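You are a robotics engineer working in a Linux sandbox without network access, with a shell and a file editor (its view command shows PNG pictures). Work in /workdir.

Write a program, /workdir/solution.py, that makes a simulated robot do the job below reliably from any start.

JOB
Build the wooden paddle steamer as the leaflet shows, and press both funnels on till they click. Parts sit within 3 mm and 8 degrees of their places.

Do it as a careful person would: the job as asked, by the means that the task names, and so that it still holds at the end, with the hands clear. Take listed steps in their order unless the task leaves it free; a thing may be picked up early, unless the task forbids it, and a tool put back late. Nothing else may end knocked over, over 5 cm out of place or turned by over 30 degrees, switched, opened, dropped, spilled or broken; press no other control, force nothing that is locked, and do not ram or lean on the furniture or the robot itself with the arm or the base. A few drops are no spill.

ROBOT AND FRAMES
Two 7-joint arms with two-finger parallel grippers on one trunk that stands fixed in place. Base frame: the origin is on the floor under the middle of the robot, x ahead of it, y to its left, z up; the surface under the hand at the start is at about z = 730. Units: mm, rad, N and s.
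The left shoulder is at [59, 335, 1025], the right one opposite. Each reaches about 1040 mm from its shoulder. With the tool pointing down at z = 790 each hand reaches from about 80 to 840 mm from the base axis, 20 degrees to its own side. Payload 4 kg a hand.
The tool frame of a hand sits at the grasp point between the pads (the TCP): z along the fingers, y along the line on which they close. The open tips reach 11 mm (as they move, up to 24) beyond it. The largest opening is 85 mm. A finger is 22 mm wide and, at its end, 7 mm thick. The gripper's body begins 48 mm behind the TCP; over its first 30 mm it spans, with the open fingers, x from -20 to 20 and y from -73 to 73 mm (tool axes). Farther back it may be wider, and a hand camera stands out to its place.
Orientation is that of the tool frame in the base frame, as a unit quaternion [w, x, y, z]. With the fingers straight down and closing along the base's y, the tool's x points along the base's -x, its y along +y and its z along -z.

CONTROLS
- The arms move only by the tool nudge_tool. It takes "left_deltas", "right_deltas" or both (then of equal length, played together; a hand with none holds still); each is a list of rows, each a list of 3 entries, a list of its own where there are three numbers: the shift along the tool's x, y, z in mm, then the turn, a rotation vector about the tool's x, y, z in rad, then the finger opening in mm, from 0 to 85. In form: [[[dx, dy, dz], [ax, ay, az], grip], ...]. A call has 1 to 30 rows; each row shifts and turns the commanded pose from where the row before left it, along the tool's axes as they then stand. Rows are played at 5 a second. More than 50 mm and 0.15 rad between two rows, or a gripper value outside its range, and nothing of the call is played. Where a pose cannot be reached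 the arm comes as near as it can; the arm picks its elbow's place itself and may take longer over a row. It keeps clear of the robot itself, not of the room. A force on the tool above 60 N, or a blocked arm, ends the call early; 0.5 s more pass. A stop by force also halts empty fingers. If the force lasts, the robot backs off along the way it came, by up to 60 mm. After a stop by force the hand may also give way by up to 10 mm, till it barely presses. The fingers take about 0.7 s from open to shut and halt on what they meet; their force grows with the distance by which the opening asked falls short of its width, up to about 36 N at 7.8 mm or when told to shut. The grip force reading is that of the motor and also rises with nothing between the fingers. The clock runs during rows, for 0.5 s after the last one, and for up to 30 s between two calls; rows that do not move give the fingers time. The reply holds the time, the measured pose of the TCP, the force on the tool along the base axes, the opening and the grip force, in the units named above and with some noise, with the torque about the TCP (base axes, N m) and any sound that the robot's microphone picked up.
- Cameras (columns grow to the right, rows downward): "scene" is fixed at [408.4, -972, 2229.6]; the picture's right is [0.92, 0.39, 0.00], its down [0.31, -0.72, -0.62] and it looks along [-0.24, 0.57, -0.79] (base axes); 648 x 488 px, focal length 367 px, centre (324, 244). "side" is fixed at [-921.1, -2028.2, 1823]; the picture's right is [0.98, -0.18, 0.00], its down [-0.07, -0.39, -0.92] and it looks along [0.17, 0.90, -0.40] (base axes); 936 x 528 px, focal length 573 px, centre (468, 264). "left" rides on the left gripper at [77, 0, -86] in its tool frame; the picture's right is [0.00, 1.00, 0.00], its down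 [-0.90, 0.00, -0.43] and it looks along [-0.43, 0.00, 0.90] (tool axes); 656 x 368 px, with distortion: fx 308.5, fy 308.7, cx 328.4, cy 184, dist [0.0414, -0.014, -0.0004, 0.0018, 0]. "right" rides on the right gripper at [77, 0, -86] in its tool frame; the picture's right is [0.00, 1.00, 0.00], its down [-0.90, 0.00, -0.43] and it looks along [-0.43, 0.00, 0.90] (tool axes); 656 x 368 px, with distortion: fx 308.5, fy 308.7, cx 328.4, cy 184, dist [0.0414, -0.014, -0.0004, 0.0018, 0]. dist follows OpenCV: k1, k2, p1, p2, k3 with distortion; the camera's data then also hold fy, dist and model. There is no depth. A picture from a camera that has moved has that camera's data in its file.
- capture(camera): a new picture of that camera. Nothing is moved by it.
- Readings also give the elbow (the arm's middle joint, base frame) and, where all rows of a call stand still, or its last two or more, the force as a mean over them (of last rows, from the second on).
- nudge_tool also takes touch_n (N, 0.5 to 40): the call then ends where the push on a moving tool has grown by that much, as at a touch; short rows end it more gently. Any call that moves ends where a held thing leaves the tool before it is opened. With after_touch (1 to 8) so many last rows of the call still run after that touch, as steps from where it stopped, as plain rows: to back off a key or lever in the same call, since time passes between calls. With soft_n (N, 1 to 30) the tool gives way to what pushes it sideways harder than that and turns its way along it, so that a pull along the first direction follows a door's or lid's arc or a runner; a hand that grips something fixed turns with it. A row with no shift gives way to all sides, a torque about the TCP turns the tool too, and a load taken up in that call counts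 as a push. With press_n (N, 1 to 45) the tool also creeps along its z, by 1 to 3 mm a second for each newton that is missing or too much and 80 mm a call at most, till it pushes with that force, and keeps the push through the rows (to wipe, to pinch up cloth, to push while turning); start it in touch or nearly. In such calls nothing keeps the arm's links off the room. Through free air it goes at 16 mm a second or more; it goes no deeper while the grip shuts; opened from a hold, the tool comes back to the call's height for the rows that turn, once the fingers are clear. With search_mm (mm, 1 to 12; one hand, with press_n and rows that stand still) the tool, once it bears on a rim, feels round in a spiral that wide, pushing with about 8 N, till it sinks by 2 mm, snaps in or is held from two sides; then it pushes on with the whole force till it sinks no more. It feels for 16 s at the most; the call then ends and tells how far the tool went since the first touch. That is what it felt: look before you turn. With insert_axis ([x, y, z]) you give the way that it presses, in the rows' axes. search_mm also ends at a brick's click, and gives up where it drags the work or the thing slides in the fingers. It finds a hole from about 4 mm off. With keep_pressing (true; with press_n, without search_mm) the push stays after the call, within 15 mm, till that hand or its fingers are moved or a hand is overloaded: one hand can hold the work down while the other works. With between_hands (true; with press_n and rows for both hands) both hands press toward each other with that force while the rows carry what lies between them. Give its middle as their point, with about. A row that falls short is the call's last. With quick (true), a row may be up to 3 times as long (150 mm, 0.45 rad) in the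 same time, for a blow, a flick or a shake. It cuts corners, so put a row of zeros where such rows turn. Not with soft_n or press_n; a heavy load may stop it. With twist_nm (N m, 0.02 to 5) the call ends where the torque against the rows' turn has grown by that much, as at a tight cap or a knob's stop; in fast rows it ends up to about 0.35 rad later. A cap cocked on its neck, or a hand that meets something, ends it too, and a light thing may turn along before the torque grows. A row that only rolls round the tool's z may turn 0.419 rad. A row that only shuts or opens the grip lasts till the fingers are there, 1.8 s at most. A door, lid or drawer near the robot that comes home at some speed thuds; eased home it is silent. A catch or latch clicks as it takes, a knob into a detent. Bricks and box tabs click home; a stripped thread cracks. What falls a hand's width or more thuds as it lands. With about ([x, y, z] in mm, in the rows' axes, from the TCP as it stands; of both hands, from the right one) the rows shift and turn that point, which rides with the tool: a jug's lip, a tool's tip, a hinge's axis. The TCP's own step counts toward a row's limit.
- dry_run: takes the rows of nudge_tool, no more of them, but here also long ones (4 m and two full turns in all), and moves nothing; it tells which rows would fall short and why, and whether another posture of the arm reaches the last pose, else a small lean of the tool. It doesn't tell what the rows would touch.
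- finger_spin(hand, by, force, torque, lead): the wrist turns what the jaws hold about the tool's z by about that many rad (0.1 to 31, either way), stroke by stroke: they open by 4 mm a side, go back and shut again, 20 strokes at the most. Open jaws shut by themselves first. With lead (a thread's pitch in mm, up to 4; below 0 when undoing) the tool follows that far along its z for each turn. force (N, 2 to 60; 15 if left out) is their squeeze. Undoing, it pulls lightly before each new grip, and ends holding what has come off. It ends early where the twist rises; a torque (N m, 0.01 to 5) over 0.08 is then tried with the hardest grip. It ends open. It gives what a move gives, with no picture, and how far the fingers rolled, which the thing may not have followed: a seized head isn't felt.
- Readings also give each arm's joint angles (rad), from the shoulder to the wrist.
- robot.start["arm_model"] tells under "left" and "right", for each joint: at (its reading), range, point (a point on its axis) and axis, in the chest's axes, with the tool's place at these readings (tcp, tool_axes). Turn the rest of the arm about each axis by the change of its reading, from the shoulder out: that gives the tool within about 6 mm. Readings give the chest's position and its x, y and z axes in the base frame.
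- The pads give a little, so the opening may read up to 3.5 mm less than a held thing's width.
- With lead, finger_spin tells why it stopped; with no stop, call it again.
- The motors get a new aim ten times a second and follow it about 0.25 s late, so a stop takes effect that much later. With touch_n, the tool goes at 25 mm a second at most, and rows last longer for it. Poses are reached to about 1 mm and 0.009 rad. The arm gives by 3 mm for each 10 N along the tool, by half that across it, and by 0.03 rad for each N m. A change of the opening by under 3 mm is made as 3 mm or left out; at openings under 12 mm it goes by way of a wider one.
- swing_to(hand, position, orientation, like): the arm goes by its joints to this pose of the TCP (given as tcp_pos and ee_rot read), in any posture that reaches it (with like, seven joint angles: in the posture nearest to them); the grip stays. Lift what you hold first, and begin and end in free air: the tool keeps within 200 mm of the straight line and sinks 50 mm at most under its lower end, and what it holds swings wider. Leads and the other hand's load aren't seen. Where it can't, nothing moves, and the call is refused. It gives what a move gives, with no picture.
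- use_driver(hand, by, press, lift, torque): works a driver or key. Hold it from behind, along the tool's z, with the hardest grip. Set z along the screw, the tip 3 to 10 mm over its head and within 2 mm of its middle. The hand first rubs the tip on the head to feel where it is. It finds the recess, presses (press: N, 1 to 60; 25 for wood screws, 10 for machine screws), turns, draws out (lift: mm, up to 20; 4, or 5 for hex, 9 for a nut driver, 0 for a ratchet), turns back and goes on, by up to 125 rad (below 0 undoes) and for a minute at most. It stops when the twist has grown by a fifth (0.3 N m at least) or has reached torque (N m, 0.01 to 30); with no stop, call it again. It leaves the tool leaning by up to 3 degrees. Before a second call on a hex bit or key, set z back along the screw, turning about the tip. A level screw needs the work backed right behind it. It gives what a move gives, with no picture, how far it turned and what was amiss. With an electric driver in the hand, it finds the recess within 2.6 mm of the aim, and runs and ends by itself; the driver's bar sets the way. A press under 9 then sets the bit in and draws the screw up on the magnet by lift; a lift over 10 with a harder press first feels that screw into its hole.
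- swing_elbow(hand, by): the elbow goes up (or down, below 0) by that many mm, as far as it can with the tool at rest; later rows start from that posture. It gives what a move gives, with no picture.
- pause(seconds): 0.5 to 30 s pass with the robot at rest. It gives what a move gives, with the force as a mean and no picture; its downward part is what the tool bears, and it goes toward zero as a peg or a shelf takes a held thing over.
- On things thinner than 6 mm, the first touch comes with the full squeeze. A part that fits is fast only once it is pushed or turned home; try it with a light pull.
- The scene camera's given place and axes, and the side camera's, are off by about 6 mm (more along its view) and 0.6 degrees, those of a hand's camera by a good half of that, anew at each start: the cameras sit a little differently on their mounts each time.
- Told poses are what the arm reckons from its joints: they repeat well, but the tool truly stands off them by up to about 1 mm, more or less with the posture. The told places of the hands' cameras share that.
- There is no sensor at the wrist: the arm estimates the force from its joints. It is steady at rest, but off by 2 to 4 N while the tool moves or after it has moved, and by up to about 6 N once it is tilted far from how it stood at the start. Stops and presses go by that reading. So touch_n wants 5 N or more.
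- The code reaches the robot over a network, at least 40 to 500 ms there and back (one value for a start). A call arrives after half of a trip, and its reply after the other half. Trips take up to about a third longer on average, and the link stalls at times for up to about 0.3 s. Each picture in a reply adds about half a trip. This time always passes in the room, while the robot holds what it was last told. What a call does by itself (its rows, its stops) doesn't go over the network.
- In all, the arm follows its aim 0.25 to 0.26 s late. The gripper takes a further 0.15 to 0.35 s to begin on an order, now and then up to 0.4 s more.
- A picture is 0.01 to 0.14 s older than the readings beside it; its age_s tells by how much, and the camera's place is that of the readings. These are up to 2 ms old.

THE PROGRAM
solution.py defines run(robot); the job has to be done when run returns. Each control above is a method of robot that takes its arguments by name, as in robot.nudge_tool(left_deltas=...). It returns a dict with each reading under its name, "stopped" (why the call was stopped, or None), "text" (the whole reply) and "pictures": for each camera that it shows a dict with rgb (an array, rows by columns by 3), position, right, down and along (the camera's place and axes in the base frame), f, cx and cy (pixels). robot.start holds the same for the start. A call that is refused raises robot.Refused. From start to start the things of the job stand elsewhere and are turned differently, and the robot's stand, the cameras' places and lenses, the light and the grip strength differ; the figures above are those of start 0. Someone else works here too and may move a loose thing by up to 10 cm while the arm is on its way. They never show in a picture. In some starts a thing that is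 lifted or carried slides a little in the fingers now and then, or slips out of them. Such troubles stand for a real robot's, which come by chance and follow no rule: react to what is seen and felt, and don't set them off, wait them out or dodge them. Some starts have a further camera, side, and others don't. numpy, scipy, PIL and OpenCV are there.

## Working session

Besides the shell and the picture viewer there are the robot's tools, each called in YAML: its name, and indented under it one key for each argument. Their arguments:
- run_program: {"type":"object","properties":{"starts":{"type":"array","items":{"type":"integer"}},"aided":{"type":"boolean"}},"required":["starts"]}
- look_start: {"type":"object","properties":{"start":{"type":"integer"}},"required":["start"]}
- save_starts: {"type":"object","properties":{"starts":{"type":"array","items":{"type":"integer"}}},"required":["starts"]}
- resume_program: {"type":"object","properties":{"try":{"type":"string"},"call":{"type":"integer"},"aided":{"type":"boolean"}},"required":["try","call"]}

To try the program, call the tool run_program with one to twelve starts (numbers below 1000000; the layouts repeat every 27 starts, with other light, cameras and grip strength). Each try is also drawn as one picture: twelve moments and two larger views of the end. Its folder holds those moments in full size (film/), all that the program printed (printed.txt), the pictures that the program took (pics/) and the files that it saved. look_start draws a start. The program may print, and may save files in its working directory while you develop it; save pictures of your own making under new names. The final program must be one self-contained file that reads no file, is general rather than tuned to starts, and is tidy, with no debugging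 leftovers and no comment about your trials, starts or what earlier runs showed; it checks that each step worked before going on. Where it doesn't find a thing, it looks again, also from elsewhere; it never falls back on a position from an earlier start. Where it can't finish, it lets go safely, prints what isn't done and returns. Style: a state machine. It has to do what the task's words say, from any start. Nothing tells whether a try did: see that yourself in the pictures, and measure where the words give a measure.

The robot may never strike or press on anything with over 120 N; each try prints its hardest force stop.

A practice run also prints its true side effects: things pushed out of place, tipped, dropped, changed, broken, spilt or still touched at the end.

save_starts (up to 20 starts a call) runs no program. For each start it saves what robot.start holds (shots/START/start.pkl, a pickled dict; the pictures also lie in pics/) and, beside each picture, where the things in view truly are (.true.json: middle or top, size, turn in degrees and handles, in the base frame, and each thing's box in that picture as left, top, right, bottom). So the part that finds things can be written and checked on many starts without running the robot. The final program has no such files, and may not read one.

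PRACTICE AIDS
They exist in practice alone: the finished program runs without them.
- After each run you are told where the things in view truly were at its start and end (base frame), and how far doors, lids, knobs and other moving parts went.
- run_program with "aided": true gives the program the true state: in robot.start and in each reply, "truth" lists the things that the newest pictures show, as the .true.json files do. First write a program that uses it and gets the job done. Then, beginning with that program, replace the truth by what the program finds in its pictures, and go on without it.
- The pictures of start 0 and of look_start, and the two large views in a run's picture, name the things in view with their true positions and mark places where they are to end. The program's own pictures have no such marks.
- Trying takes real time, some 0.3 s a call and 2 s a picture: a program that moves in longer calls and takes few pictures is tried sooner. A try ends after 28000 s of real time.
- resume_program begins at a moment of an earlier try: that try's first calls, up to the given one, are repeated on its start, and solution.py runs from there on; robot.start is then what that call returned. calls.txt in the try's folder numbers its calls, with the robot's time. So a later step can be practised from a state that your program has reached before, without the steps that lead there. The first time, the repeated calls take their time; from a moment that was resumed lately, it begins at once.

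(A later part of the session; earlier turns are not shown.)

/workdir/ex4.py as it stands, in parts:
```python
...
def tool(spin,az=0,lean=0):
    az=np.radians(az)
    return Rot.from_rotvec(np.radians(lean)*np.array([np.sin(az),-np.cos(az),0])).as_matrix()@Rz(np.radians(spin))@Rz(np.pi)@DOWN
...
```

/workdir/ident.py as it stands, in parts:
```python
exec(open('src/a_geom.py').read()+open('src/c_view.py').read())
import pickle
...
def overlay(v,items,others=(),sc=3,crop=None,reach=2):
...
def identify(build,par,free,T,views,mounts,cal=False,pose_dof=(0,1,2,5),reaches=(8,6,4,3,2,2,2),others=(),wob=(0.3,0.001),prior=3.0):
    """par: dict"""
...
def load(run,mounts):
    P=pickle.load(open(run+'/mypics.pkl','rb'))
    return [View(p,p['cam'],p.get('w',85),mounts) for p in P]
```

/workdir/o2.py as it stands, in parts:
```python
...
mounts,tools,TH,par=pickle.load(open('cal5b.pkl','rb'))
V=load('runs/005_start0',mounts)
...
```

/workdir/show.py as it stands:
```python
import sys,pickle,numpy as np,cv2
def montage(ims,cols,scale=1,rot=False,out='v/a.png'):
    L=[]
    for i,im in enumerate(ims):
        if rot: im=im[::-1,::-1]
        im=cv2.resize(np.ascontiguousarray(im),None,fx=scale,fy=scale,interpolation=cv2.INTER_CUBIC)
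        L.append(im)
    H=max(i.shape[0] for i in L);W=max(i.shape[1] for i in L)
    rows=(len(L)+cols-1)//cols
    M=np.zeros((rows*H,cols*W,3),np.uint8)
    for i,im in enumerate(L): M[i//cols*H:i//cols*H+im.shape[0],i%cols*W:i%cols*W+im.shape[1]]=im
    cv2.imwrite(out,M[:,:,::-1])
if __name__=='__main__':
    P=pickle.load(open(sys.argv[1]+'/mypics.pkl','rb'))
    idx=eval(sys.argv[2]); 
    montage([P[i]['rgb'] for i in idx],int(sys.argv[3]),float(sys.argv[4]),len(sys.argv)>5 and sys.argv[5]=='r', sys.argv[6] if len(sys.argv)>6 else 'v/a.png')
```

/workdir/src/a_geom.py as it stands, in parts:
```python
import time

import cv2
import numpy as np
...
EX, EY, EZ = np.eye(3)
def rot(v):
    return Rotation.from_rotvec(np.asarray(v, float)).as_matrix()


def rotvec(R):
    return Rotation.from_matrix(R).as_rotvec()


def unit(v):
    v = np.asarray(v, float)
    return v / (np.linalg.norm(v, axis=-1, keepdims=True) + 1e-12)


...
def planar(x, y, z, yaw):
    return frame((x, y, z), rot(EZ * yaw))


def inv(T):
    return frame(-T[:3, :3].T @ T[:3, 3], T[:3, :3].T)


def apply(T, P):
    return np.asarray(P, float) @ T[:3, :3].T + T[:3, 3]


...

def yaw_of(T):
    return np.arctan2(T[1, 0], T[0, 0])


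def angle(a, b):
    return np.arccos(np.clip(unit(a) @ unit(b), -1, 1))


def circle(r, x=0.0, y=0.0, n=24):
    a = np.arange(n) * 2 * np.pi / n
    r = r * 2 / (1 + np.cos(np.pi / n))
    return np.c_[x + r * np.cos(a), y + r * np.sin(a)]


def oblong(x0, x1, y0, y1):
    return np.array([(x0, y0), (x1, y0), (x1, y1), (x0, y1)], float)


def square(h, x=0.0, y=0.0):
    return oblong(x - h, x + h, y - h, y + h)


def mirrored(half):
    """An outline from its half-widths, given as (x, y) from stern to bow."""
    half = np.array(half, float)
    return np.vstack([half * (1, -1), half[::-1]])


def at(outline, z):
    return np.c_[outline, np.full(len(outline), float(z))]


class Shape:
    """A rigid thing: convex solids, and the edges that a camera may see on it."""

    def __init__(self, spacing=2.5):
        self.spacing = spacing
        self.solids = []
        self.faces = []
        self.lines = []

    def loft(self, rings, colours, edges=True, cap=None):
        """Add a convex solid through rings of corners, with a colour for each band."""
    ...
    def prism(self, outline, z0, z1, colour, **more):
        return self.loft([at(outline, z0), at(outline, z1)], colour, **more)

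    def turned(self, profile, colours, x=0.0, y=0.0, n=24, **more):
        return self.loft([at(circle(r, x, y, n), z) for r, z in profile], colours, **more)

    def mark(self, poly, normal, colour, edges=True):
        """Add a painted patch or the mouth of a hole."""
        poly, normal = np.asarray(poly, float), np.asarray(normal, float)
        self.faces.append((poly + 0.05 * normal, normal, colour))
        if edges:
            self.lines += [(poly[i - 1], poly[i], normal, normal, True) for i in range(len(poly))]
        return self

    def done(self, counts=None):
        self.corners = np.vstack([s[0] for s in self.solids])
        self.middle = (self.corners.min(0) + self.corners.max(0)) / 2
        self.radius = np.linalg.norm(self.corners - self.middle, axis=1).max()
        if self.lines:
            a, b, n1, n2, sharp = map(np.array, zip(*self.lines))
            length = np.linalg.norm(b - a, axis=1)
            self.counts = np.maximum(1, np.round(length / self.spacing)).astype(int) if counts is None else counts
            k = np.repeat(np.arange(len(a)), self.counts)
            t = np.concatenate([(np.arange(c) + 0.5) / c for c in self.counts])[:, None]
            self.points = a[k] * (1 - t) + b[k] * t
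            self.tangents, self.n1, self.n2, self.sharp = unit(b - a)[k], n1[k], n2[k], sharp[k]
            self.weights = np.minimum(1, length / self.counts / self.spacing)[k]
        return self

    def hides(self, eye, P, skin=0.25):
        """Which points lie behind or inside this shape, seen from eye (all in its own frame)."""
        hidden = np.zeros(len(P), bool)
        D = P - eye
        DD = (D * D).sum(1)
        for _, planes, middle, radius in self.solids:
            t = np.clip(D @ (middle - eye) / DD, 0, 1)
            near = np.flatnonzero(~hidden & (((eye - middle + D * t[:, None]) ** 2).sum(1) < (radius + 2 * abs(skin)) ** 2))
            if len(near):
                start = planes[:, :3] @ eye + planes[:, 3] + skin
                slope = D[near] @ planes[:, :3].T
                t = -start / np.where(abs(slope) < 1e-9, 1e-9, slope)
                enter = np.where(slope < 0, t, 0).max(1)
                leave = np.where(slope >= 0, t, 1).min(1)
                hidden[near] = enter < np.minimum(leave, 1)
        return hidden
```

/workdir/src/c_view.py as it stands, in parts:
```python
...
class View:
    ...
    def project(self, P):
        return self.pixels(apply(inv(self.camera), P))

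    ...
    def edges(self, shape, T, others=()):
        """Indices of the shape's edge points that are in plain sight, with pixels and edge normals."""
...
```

View /workdir/v/a.png

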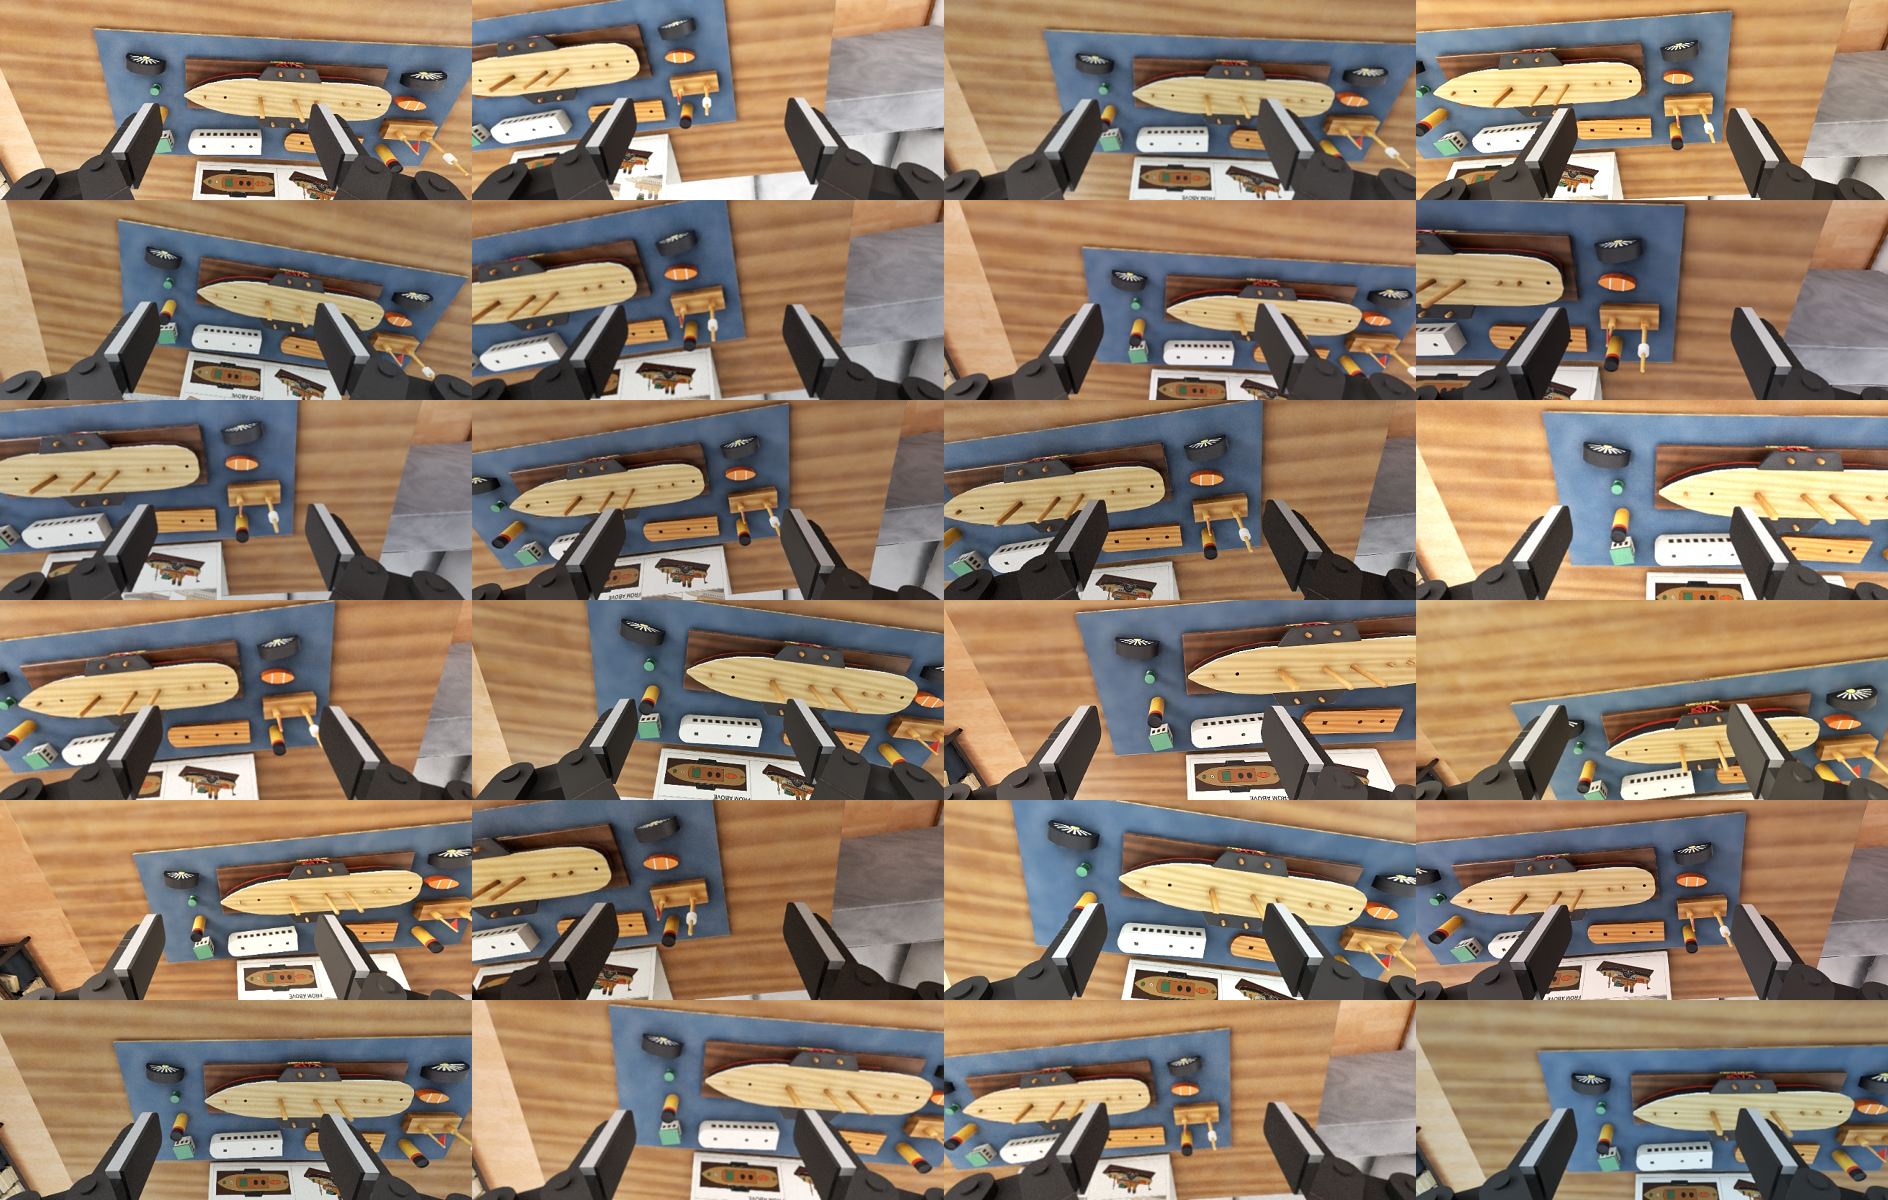

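```bash
cd /workdir; grep -o '{"name": "paddle steamer leaflet[^}]*}' -h shots/*/pics/*.json | head -3; cat > id4.py <<'E'
exec(open('o2.py').read().split("if __name__")[0])
V8=load('runs/008_start0',mounts);P=pickle.load(open('runs/008_start0/mypics.pkl','rb'))
crude_hand=lambda w:Shape().prism(square(1),-500,-499,'black').done()
def pads(p):
    s=Shape(1.5).prism(square(1),-500,-499,'black',edges=False)
    for g in(-1,1):
        s.mark([(11,g*p['y0'],p['z0']),(11,g*p['y1'],p['z0']),(11,g*p['y1'],p['z1']),(11,g*p['y0'],p['z1'])],EX,'grey')
        s.mark([(11,g*p['yi'],p['z0']),(p['xb'],g*p['yi'],p['z0']),(p['xb'],g*p['yi'],p['zt']),(11,g*p['yi'],p['zt'])],-g*EY,'grey')
    s.lines=[l for i,l in enumerate(s.lines) if i%8<4 or i%8 in(6,7)]
    return s
ims=[]
for v,w in((V[2],85.2),(V8[2],85.2),(V8[3],56.3),(V8[4],24.3),(V[22],85.2)):
    tip=11+np.sqrt(57.5**2-(37-(85.4-w)/2)**2)-44
    p=dict(y0=w/2+1,y1=w/2+7,yi=w/2,z0=tip-37,z1=tip-1,zt=tip-1,xb=-11)
    p,T=identify(pads,p,list(p),v.tool.copy(),[v],mounts,pose_dof=(),wob=(1e-5,1e-8),reaches=(7,5,4,3,2,2))
    print(w,round(tip,2),{k:round(x-(w/2 if k[0]=='y' else tip if k[0]=='z' else 0),2) for k,x in p.items()})
    ims.append(overlay(v,[(pads(p).done(),v.tool)],sc=4)[900:,500:2100])
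montage([ims[0],ims[3]],1)
E
python3 id4.py | grep -v "^res\|^{\|^T"
```

```text
85.2 11.1 {'y0': np.float64(0.71), 'y1': np.float64(7.04), 'yi': np.float64(-0.27), 'z0': np.float64(-36.37), 'z1': np.float64(-2.75), 'zt': np.float64(-0.59), 'xb': np.float64(-10.53)}
85.2 11.1 {'y0': np.float64(0.78), 'y1': np.float64(7.0), 'yi': np.float64(-0.29), 'z0': np.float64(-36.35), 'z1': np.float64(-2.58), 'zt': np.float64(-0.65), 'xb': np.float64(-10.59)}
56.3 19.94 {'y0': np.float64(0.78), 'y1': np.float64(7.07), 'yi': np.float64(0.0), 'z0': np.float64(-36.38), 'z1': np.float64(-2.85), 'zt': np.float64(-0.67), 'xb': np.float64(-10.42)}
24.3 24.14 {'y0': np.float64(0.81), 'y1': np.float64(7.17), 'yi': np.float64(0.0), 'z0': np.float64(-36.4), 'z1': np.float64(-2.64), 'zt': np.float64(-1.0), 'xb': np.float64(-11.0)}
85.2 11.1 {'y0': np.float64(0.9), 'y1': np.float64(6.13), 'yi': np.float64(-0.05), 'z0': np.float64(-36.41), 'z1': np.float64(-0.4), 'zt': np.float64(-1.91), 'xb': np.float64(-11.97)}
```

View /workdir/v/a.png

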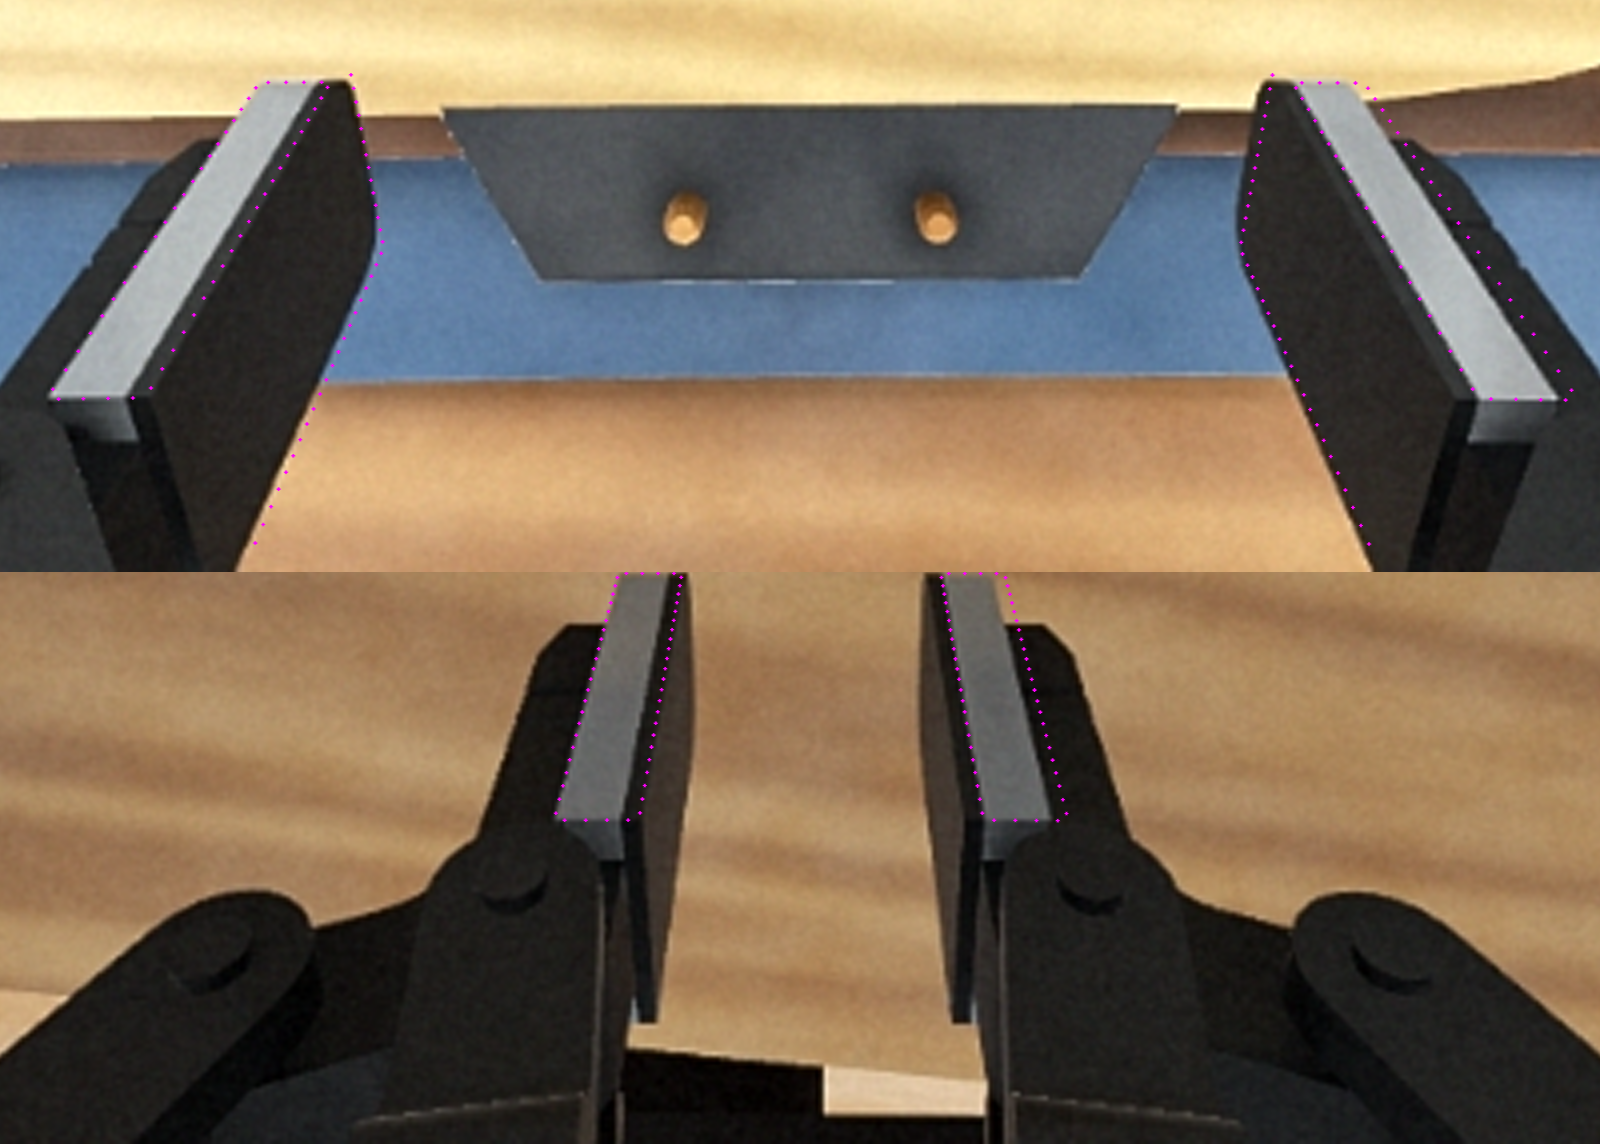

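```bash
cd /workdir; cp src/a_geom.py old_geom.py; cp src/c_view.py old_view.py; sed -i "s|src/a_geom.py|old_geom.py|; s|src/c_view.py|old_view.py|" ident.py
python3 - <<'E'
s=open('src/a_geom.py').read()
s=s.replace("import time\n\nimport cv2","from functools import cached_property, lru_cache\nfrom itertools import product\n\nimport cv2")
s=s.replace('''def yaw_of(T):
    return np.arctan2(T[1, 0], T[0, 0])
''','''def yaw_of(T):
    return np.arctan2(T[1, 0], T[0, 0])


def wrapped(a):
    return (a + np.pi) % (2 * np.pi) - np.pi


def apart(A, B):
    """Distance and angle between two poses."""
    return np.linalg.norm(A[:3, 3] - B[:3, 3]), np.linalg.norm(rotvec(A[:3, :3].T @ B[:3, :3]))
''')
s=s.replace('''    def __init__(self, spacing=2.5):
        self.spacing = spacing
''','''    def __init__(self, spacing=2.5, grain=1.8, skin=0.25):
        self.spacing, self.grain, self.skin = spacing, grain, skin
''')
a=s.index("    def done(self, counts=None):"); b=s.index("    def hides(")
s=s[:a]+'''    def done(self):
        """Lay points along the edges."""
        self.corners = np.vstack([s[0] for s in self.solids])
        self.middle = (self.corners.min(0) + self.corners.max(0)) / 2
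        self.radius = np.linalg.norm(self.corners - self.middle, axis=1).max()
        a, b, n1, n2, sharp = map(np.array, zip(*self.lines))
        length = np.linalg.norm(b - a, axis=1)
        counts = np.maximum(1, np.round(length / self.spacing)).astype(int)
        k = np.repeat(np.arange(len(a)), counts)
        t = np.concatenate([(np.arange(c) + 0.5) / c for c in counts])[:, None]
        self.points = a[k] * (1 - t) + b[k] * t
        self.tangents, self.n1, self.n2, self.sharp = unit(b - a)[k], n1[k], n2[k], sharp[k]
        self.weights = np.minimum(1, length / counts / self.spacing)[k]
        return self

    @cached_property
    def surface(self):
        """Points all over the outside, about one grain apart."""
        found = []
        for poly, _, _ in self.faces:
            for i in range(1, len(poly) - 1):
                a, b, c = poly[0], poly[i], poly[i + 1]
                steps = [int(np.linalg.norm(d) / self.grain * 1.5) + 2 for d in (c - b, max(b - a, c - a, key=np.linalg.norm))]
                u, v = (g.reshape(-1, 1) for g in np.meshgrid(*(np.linspace(0, 1, n) for n in steps)))
                found.append(a + v * (b - a + u * (c - b)))
        P = np.vstack([self.corners] + found)
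        return P[np.unique(np.round(P / self.grain), axis=0, return_index=True)[1]]

    @cached_property
    def paint(self):
        """Evenly spread points on the outside, with their normals and colours."""
        random = np.random.default_rng(0)
        P, N, colours = [], [], []
        density = 40 / self.radius ** 2 + 0.02 * (self.radius < 150)
        for poly, normal, colour in self.faces:
            kept = [~(((np.cross(np.roll(poly, -1, 0) - poly, q[:, None] - poly) @ normal) ** 2) ** 0).any(1) for q in ()]
        return P

'''+s[b:]
a=s.index("    @cached_property\n    def paint"); b=s.index("    def hides(")
s=s[:a]+'''    @cached_property
    def paint(self):
        """Evenly spread points on the outside, with their normals and colours."""
        random = np.random.default_rng(0)
        tiles = [(poly[[0, i, i + 1]], normal, colour) for poly, normal, colour in self.faces
                 for i in range(1, len(poly) - 1)]
        corners, normals, colours = map(np.array, zip(*tiles))
        area = np.linalg.norm(np.cross(corners[:, 1] - corners[:, 0], corners[:, 2] - corners[:, 0]), axis=1)
        k = random.choice(len(area), 700, p=area / area.sum())
        P = np.einsum("ij,ijk->ik", random.dirichlet((1, 1, 1), len(k)), corners[k])
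        covered = np.zeros(len(k), bool)
        for _, planes, _, _ in self.solids:
            covered |= (((P + 0.3 * normals[k]) @ planes[:, :3].T + planes[:, 3]) < 0).all(1)
        for poly, normal, _ in self.marks:
            side = np.cross(np.roll(poly, -1, 0) - poly, P[:, None] - poly) @ normal
            covered |= (abs((P - poly[0]) @ normal) < 0.02) & ((side > 0).all(1) | (side < 0).all(1))
        k, P = k[~covered], P[~covered]
        return P, normals[k], np.array([list(COLOURS).index(c) for c in colours[k]])

'''+s[b:]
s=s.replace("        self.faces = []\n","        self.faces = []\n        self.marks = []\n")
s=s.replace("        self.faces.append((poly + 0.05 * normal, normal, colour))\n","        self.marks.append((poly, normal, colour))\n        self.faces.append((poly + 0.05 * normal, normal, colour))\n")
s=s.replace("def hides(self, eye, P, skin=0.25):","def hides(self, eye, P):")
s=s.replace('''            near = np.flatnonzero(~hidden & (((eye - middle + D * t[:, None]) ** 2).sum(1) < (radius + 2 * abs(skin)) ** 2))
''','''            miss = np.linalg.norm(eye - middle + D * t[:, None], axis=1)
            near = np.flatnonzero(~hidden & (miss < radius + 2 * abs(self.skin)))
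''').replace("planes[:, 3] + skin","planes[:, 3] + self.skin")
open('src/a_geom.py','w').write(s)
E
cat > src/b_models.py <<'E'


# ---------------------------------------------------------------- the hand and the kit

TABLE = 730.0
BOARD_THICKNESS = 9.0
DECK = 52.0
HOLDER_HEIGHT = 22.0
PAD_LENGTH, PAD_WIDTH = 36.5, 22.0
FULL_OPENING = 85.0


def tip_reach(opening):
    """How far the finger tips stand beyond the TCP; the linkage swings them forward as they shut."""
    return np.sqrt(57.5 ** 2 - (opening / 2 - 5.7) ** 2) - 33.4


@lru_cache(maxsize=None)
def hand_shape(opening):
    """The gripper, its camera and the wrist in the tool frame, at a whole number of millimetres."""
    half, tip = opening / 2, tip_reach(opening)
    crank = np.radians(-7 + 46 * (1 - opening / FULL_OPENING))
    knuckle = np.array([30.6 + 31.7 * np.cos(crank), -83.5 + 31.7 * np.sin(crank)])
    joint, heel = np.array([half + 7.5, tip - 43.5]), np.array([half + 25.5, tip - 50.5])
    shape = Shape(1.5, grain=4.0, skin=-1.2)

    def plate(side, thickness, outline):
        outline = np.asarray(outline, float)
        outline = outline[ConvexHull(outline).vertices] * (side, 1)
        shape.loft([np.c_[np.full(len(outline), x), outline] for x in (-thickness, thickness)], "black", edges=False)

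    def link(*ends):
        return np.vstack([circle(r, *end, n=8) for end, r in ends])

    for side in (-1, 1):
        plate(side, 11, oblong(half, half + 7, tip - PAD_LENGTH, tip))
        plate(side, 8, oblong(half + 7, half + 13, tip - 40, tip - 6))
        plate(side, 15, link((joint, 7), (heel, 6.5)))
        plate(side, 14, link((heel, 6.5), (knuckle, 8)))
        plate(side, 14, link((joint, 6), ((13.2, -77.5), 7)))
        plate(side, 20, link((0.6 * joint + 0.4 * np.array([13.2, -77.5]), 6), ((13.2, -77.5), 7)))
        plate(side, 8, link(((30.6, -83.5), 8), (knuckle, 8)))
        strip = oblong(side * (half + 1.3), side * (half + 6.6), tip - 36.0, tip - 2.2)
        shape.mark(np.c_[np.full(4, 11.0), strip], EX, "white")
    plate(1, 15, [(-20, -48), (20, -48), (42, -80), (38, -100), (-38, -100), (-42, -80)])
    shape.turned([(38, -98), (38, -140)], "black", n=12, edges=False)
    shape.turned([(42, -140), (46, -240)], "white", n=12, edges=False)
    shape.prism(oblong(-57, -30, -19, 19), -117, -78, "black", edges=False)
    shape.prism(oblong(33, 83, -48, 48), -160, -137, "white", edges=False)
    shape.done()
    in_sight = list(shape.solids)
    shape.prism(oblong(60, 100, -17, 17), -113, -80, "black", edges=False)
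    shape.solids = in_sight
    return shape


def hull_shape():
    shape = Shape(3.0)
    deck = mirrored([(-200.2, 12.4), (-196.3, 22.2), (-186.5, 31.1), (-168.1, 38.3), (-137.8, 41.3), (87.2, 41.3),
                     (120, 37.3), (155.3, 27.2), (182.2, 14.3), (200.2, 2.4)])
    shape.prism(oblong(-205, 205, -60, 60), 0, 10, "brown", edges=False)
    shape.loft([at(deck * (0.94, 0.8), 10), at(deck, DECK)], "black", edges=False)
    shape.mark(at(deck, DECK), EZ, "deck")

    def pin(x, y, radius, height):
        profile = [(radius, DECK), (radius, DECK + height - 1.7), (radius - 1.2, DECK + height)]
        shape.turned(profile, "wood", x, y, n=12)

    for side in (-1, 1):
        sponson = np.array([(-61.7, 41.2), (61.7, 41.2), (43.4, 69.4), (-43.4, 69.4)]) * (1, side)
        shape.prism(sponson, DECK - 6, DECK, "black", edges=False).mark(at(sponson, DECK + 0.06), EZ, "black")
        for x in (-20, 20):
            pin(x, 58 * side, 3.0, 9)
    for x, radius, height in ((-139, 2.9, 9), (-111, 2.9, 9), (-58, 3.85, 62), (-16, 3.85, 62), (160, 2.9, 11.5)):
        pin(x, 0, radius, height)
    shape.loft([at(square(h, 52), DECK + z) for h, z in ((4, 0), (4, 54.2), (2.8, 56))], "wood")
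    for x in (-180, 120):
        shape.mark(at(circle(2.85, x, 0, 12), DECK + 0.06), EZ, "black")
    return shape.done()


def plank_shape(half_length, half_width, height, colour):
    """The saloon and the sun deck: square aft, rounded forward, with holes for the three posts."""
    nose = [(half_length - 18.7 * (1 - np.sin(t)), half_width * np.cos(t)) for t in np.linspace(0, 1.55, 9)]
    shape = Shape().prism(mirrored([(-half_length, half_width)] + nose), 0, height, colour)
    for z, normal in ((0, -EZ), (height, EZ)):
        for hole in (circle(3.95, -61, 0, 16), circle(3.95, -19, 0, 16), square(4.1, 49)):
            shape.mark(at(hole, z), normal, "black")
    return shape


def saloon_shape():
    shape = plank_shape(85.2, 25.2, 30, "white")
    for i, side in product(range(9), (-1, 1)):
        window = oblong(-75.2, -66.7, 12.9, 22.4) + (15.48 * i, 0)
        shape.mark(np.insert(window, 1, 25.2 * side, axis=1), side * EY, "black")
    return shape.done()


def funnel_shape():
    shape = Shape(2.0).turned([(12.9, z) for z in (0, 44, 50.1, 62)], ["yellow", "red", "black"], n=32)
    return shape.mark(at(circle(4.2, n=12), 0), -EZ, "black").done()


def wheelhouse_shape():
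    shape = Shape(2.0).prism(square(18.1), 0, 28.3, "white").prism(square(20), 28.3, 31.6, "green")
    for quarter, i in product(range(4), (-1, 0, 1)):
        R = rot(EZ * quarter * np.pi / 2)
        window = oblong(-3.1, 3.1, 13.2, 21.6) + (11.05 * i, 0)
        shape.mark(np.insert(window, 0, 18.1, axis=1) @ R.T, R @ EX, "black")
    return shape.mark(at(square(4.2), 0), -EZ, "black").done()


def paddle_box_shape():
    arc = np.linspace(0, np.pi, 13)
    shape = Shape(2.0).loft([np.c_[38.5 * np.cos(arc), np.full(13, y), 38.3 * np.sin(arc)] for y in (-11, 11)], "black")
    for side, i in product((-1, 1), range(-4, 5)):
        ray = oblong(-1.25, 1.25, 9.5, 28.5)
        shape.mark(np.insert(ray, 1, 11 * side, axis=1) @ rot(EY * 0.32 * i).T + 4.1 * EZ, side * EY, "white")
    return shape.done()


def lifeboat_shape():
    half = [(0, 11.9), (9.2, 11.2), (16.9, 9.4), (23, 7), (27.6, 4.4), (30.7, 0.5)]
    outline = mirrored([(-x, y) for x, y in half[:0:-1]] + half)
    shape = Shape(2.0).loft([at(outline * (0.96, 0.89), 0), at(outline, 18.2)], "orange")
    for x in (-11, 11):
        shape.mark(at(oblong(x - 1.25, x + 1.25, -10, 10), 18.2), EZ, "white")
    return shape.done()


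def capstan_shape():
    shape = Shape(1.5)
    for radius, z0, z1 in ((8.8, 0, 2.5), (7.2, 2.5, 17.5), (9, 17.5, 20.1)):
        shape.turned([(radius, z0), (radius, z1)], "green")
    return shape.mark(at(circle(3, n=12), 0), -EZ, "black").done()


def staff_shape(foot, head, height):
    """A pole on a collar, with a peg under it. The origin is where the collar bears on the deck."""
    shape = Shape(2.0, grain=1.5).turned([(1.9, -14), (2.8, -12.5), (2.8, 0)], "wood", n=12)
    return shape.turned([(6.8, 0), (6.8, 18)], "wood").turned([(foot, 18), (head, height)], "wood", n=12)


def mast_shape():
    return staff_shape(3.9, 2.8, 105).turned([(8.1, 63), (8.1, 76.8)], "white").done()


def flagstaff_shape():
    flag = [[(-2.2, y, 44.5), (-2.2, y, 60.2), (-23.5, y, 52)] for y in (-0.9, 0.9)]
    return staff_shape(2.6, 2.1, 62.2).loft(flag, "red").done()


def leaflet_shape():
    """The leaflet on its stand; the origin is the middle of its lower edge, and it leans along y."""
    ends = [np.c_[np.full(3, x), [(0, 0), (LEAFLET[2], 0), LEAFLET[1:]]] for x in (-LEAFLET[0], LEAFLET[0])]
    return Shape(6.0, grain=3.0).loft(ends, "white").done()


LEAFLET = (200.0, 220.0, 266.0)


def patch(across, width, span, heights):
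    """Where the pads may bear: the axis they close along, the width there and points midway between them."""
    along = np.cross(across, EZ)
    grid = product(np.arange(-span, span + 0.1, 2.0), np.arange(heights[0], heights[1] + 0.1, 1.0))
    return across, width, np.array([u * along + z * EZ for u, z in grid])


ON_SIDE, ON_END, UPSIDE_DOWN = rot(EX * np.pi / 2), rot(EY * np.pi / 2), rot(EX * np.pi)


class Kind:
    """A sort of thing: its shape, the number of turns about z that leave it alike (0 if round),
    where it may be gripped, how deep it goes onto its pins and how it can lie when not upright."""

    def __init__(self, name, shape, fold, patches=(), depth=0.0, lies=()):
        self.name, self.shape, self.fold, self.patches, self.depth, self.lies = name, shape, fold, patches, depth, lies
        self.turns = [rot(EZ * a) for a in np.arange(fold or 24) * 2 * np.pi / (fold or 24)]


HULL = Kind("hull", hull_shape(), 1)
BOARD = Kind("board", Shape(8.0, grain=2.0).prism(oblong(-380, 380, -162.5, 162.5), -BOARD_THICKNESS, 0, "blue").done(), 2)
LEAFLET_STAND = Kind("leaflet", leaflet_shape(), 1)
HOLDER = Kind("mast holder", Shape().prism(oblong(-52, 52, -21, 21), 0, HOLDER_HEIGHT, "wood").done(), 2)
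SALOON = Kind("saloon block", saloon_shape(), 1, [patch(EY, 50, 56, (1, 29))], 62)
SUN_DECK = Kind("sun deck", plank_shape(91, 28.1, 10, "teak").done(), 1, [patch(EY, 56, 60, (1, 10))], 32)
FUNNEL = Kind("funnel", funnel_shape(), 0, [patch(EY, 26, 0, (1, 61))], 22)
WHEELHOUSE = Kind("wheelhouse", wheelhouse_shape(), 4, [patch(EY, 40, 18, (29, 31))], 16)
PADDLE_BOX = Kind("paddle box", paddle_box_shape(), 2, [patch(EY, 22, 16, (2, 35)), patch(EX, 76, 10, (1, 9))], 9)
LIFEBOAT = Kind("lifeboat", lifeboat_shape(), 2, [patch(EY, 24, 2, (3, 18))], 9)
CAPSTAN = Kind("capstan", capstan_shape(), 0, [patch(EY, 18, 0, (1, 20))], 11.5)
MAST = Kind("mast", mast_shape(), 0, [patch(EY, 16, 0, (63, 77)), patch(EY, 14, 0, (1, 18))], 14)
FLAGSTAFF = Kind("flagstaff", flagstaff_shape(), 1,
                 [patch(rot(EZ * a) @ EY, 14, 0, (1, 18)) for a in np.radians((0, 20, -20, 40, -40))], 14)

# The leaflet's steps 2 to 8: what goes where, in the hull's frame (x to the bow, z up from the board).
STEPS = [
    [(SALOON, (3, 0, DECK))],
    [(SUN_DECK, (3, 0, DECK + 30))],
    [(FUNNEL, (-58, 0, DECK + 40)), (FUNNEL, (-16, 0, DECK + 40))],
    [(WHEELHOUSE, (52, 0, DECK + 40))],
    [(PADDLE_BOX, (0, 58, DECK)), (PADDLE_BOX, (0, -58, DECK))],
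    [(CAPSTAN, (160, 0, DECK)), (LIFEBOAT, (-125, 0, DECK))],
    [(MAST, (120, 0, DECK)), (FLAGSTAFF, (-180, 0, DECK))],
]
E
cat > id5.py <<'E'
exec(open('o2.py').read().split("if __name__")[0])
V4=load('runs/004_start0',mounts)
def leaf(p):
    s=Shape(5).prism(square(1),-500,-499,'black',edges=False)
    n=unit([0,-p['h'],p['d']])
    return s.mark([(-p['w'],0,p['z']),(p['w'],0,p['z']),(p['w'],p['d'],p['h']),(-p['w'],p['d'],p['h'])],n,'white')
from scipy.optimize import least_squares
pts=[(0,[(1443-309)/2.2,(810-628)/2.2],(-1,0)),(0,[(1443-1076)/2.2,(810-637)/2.2],(1,0)),(1,[(1443-977)/2.2,(1620-1467)/2.2],(1,0))]
ln=[(0,[(1443-1180)/2.2,(810-85)/2.2]),(0,[(1443-800)/2.2,(810-28)/2.2]),(0,[(1443-195)/2.2,(810-35)/2.2])]
def f(x):
    T=TH@planar(x[0],x[1],-9,0);r=[]
    for i,uv,(a,b) in pts: r+=list(V4[i].project(apply(T,[a*x[2],0,0]))-uv)
    return r
x=least_squares(f,[0,230,200]).x;print(x)
p=dict(w=x[2],z=0.5,d=2*(327-x[1]),h=266)
T=TH@planar(x[0],x[1],-9,0)
p,T=identify(leaf,p,['w','d','h'],T,V4+[V[0],V[5],V[6],V[9],V[11]],mounts,reaches=(25,20,15,10,6,4,3),prior=30,wob=(1e-4,1e-7))
print(inv(TH)@T)
def base(p): 
    s=Shape(4).prism(square(1),-500,-499,'black',edges=False);return s.mark(at(oblong(-p['a'],p['a'],-p['b'],p['b']),p['z']),EZ,'brown')
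identify(base,dict(a=203,b=60,z=10),['a','b','z'],TH,V[:14],mounts,reaches=(10,6,4,3),prior=10,wob=(1e-4,1e-7),others=[(Shape().prism(oblong(-200,200,-42,42),11,52,'b').prism(oblong(-60,60,-70,70),11,52,'b').done(),TH)],pose_dof=())
montage([overlay(V4[0],[(leaf(p).done(),T)],sc=1.3),overlay(V[9],[(leaf(p).done(),T)],sc=1.3)],2)
E
python3 id5.py
```

```text
[ -1.554 234.458 213.854]
res [0.499 0.301 0.197 0.242 0.68  0.319 0.647 0.572]
{w=211.00(0.17), d=170.35(13.41), h=295.53(24.10)}
T [ 855.57  -126.324  733.221] [  0.     -0.    -97.736]
[[  1.     -0.     -0.     -0.304]
 [  0.      1.     -0.    231.708]
 [  0.      0.      1.     -5.178]
 [  0.      0.      0.      1.   ]]
res [0.437 0.272 0.276 0.363 0.977 0.651 0.569 0.588 0.876 0.471 0.3   0.938 0.59  0.66 ]
{a=204.80(0.11), b=60.12(0.05), z=10.18(0.13)}
T [625.933 -95.412 738.399] [  0.     -0.    -97.742]
```

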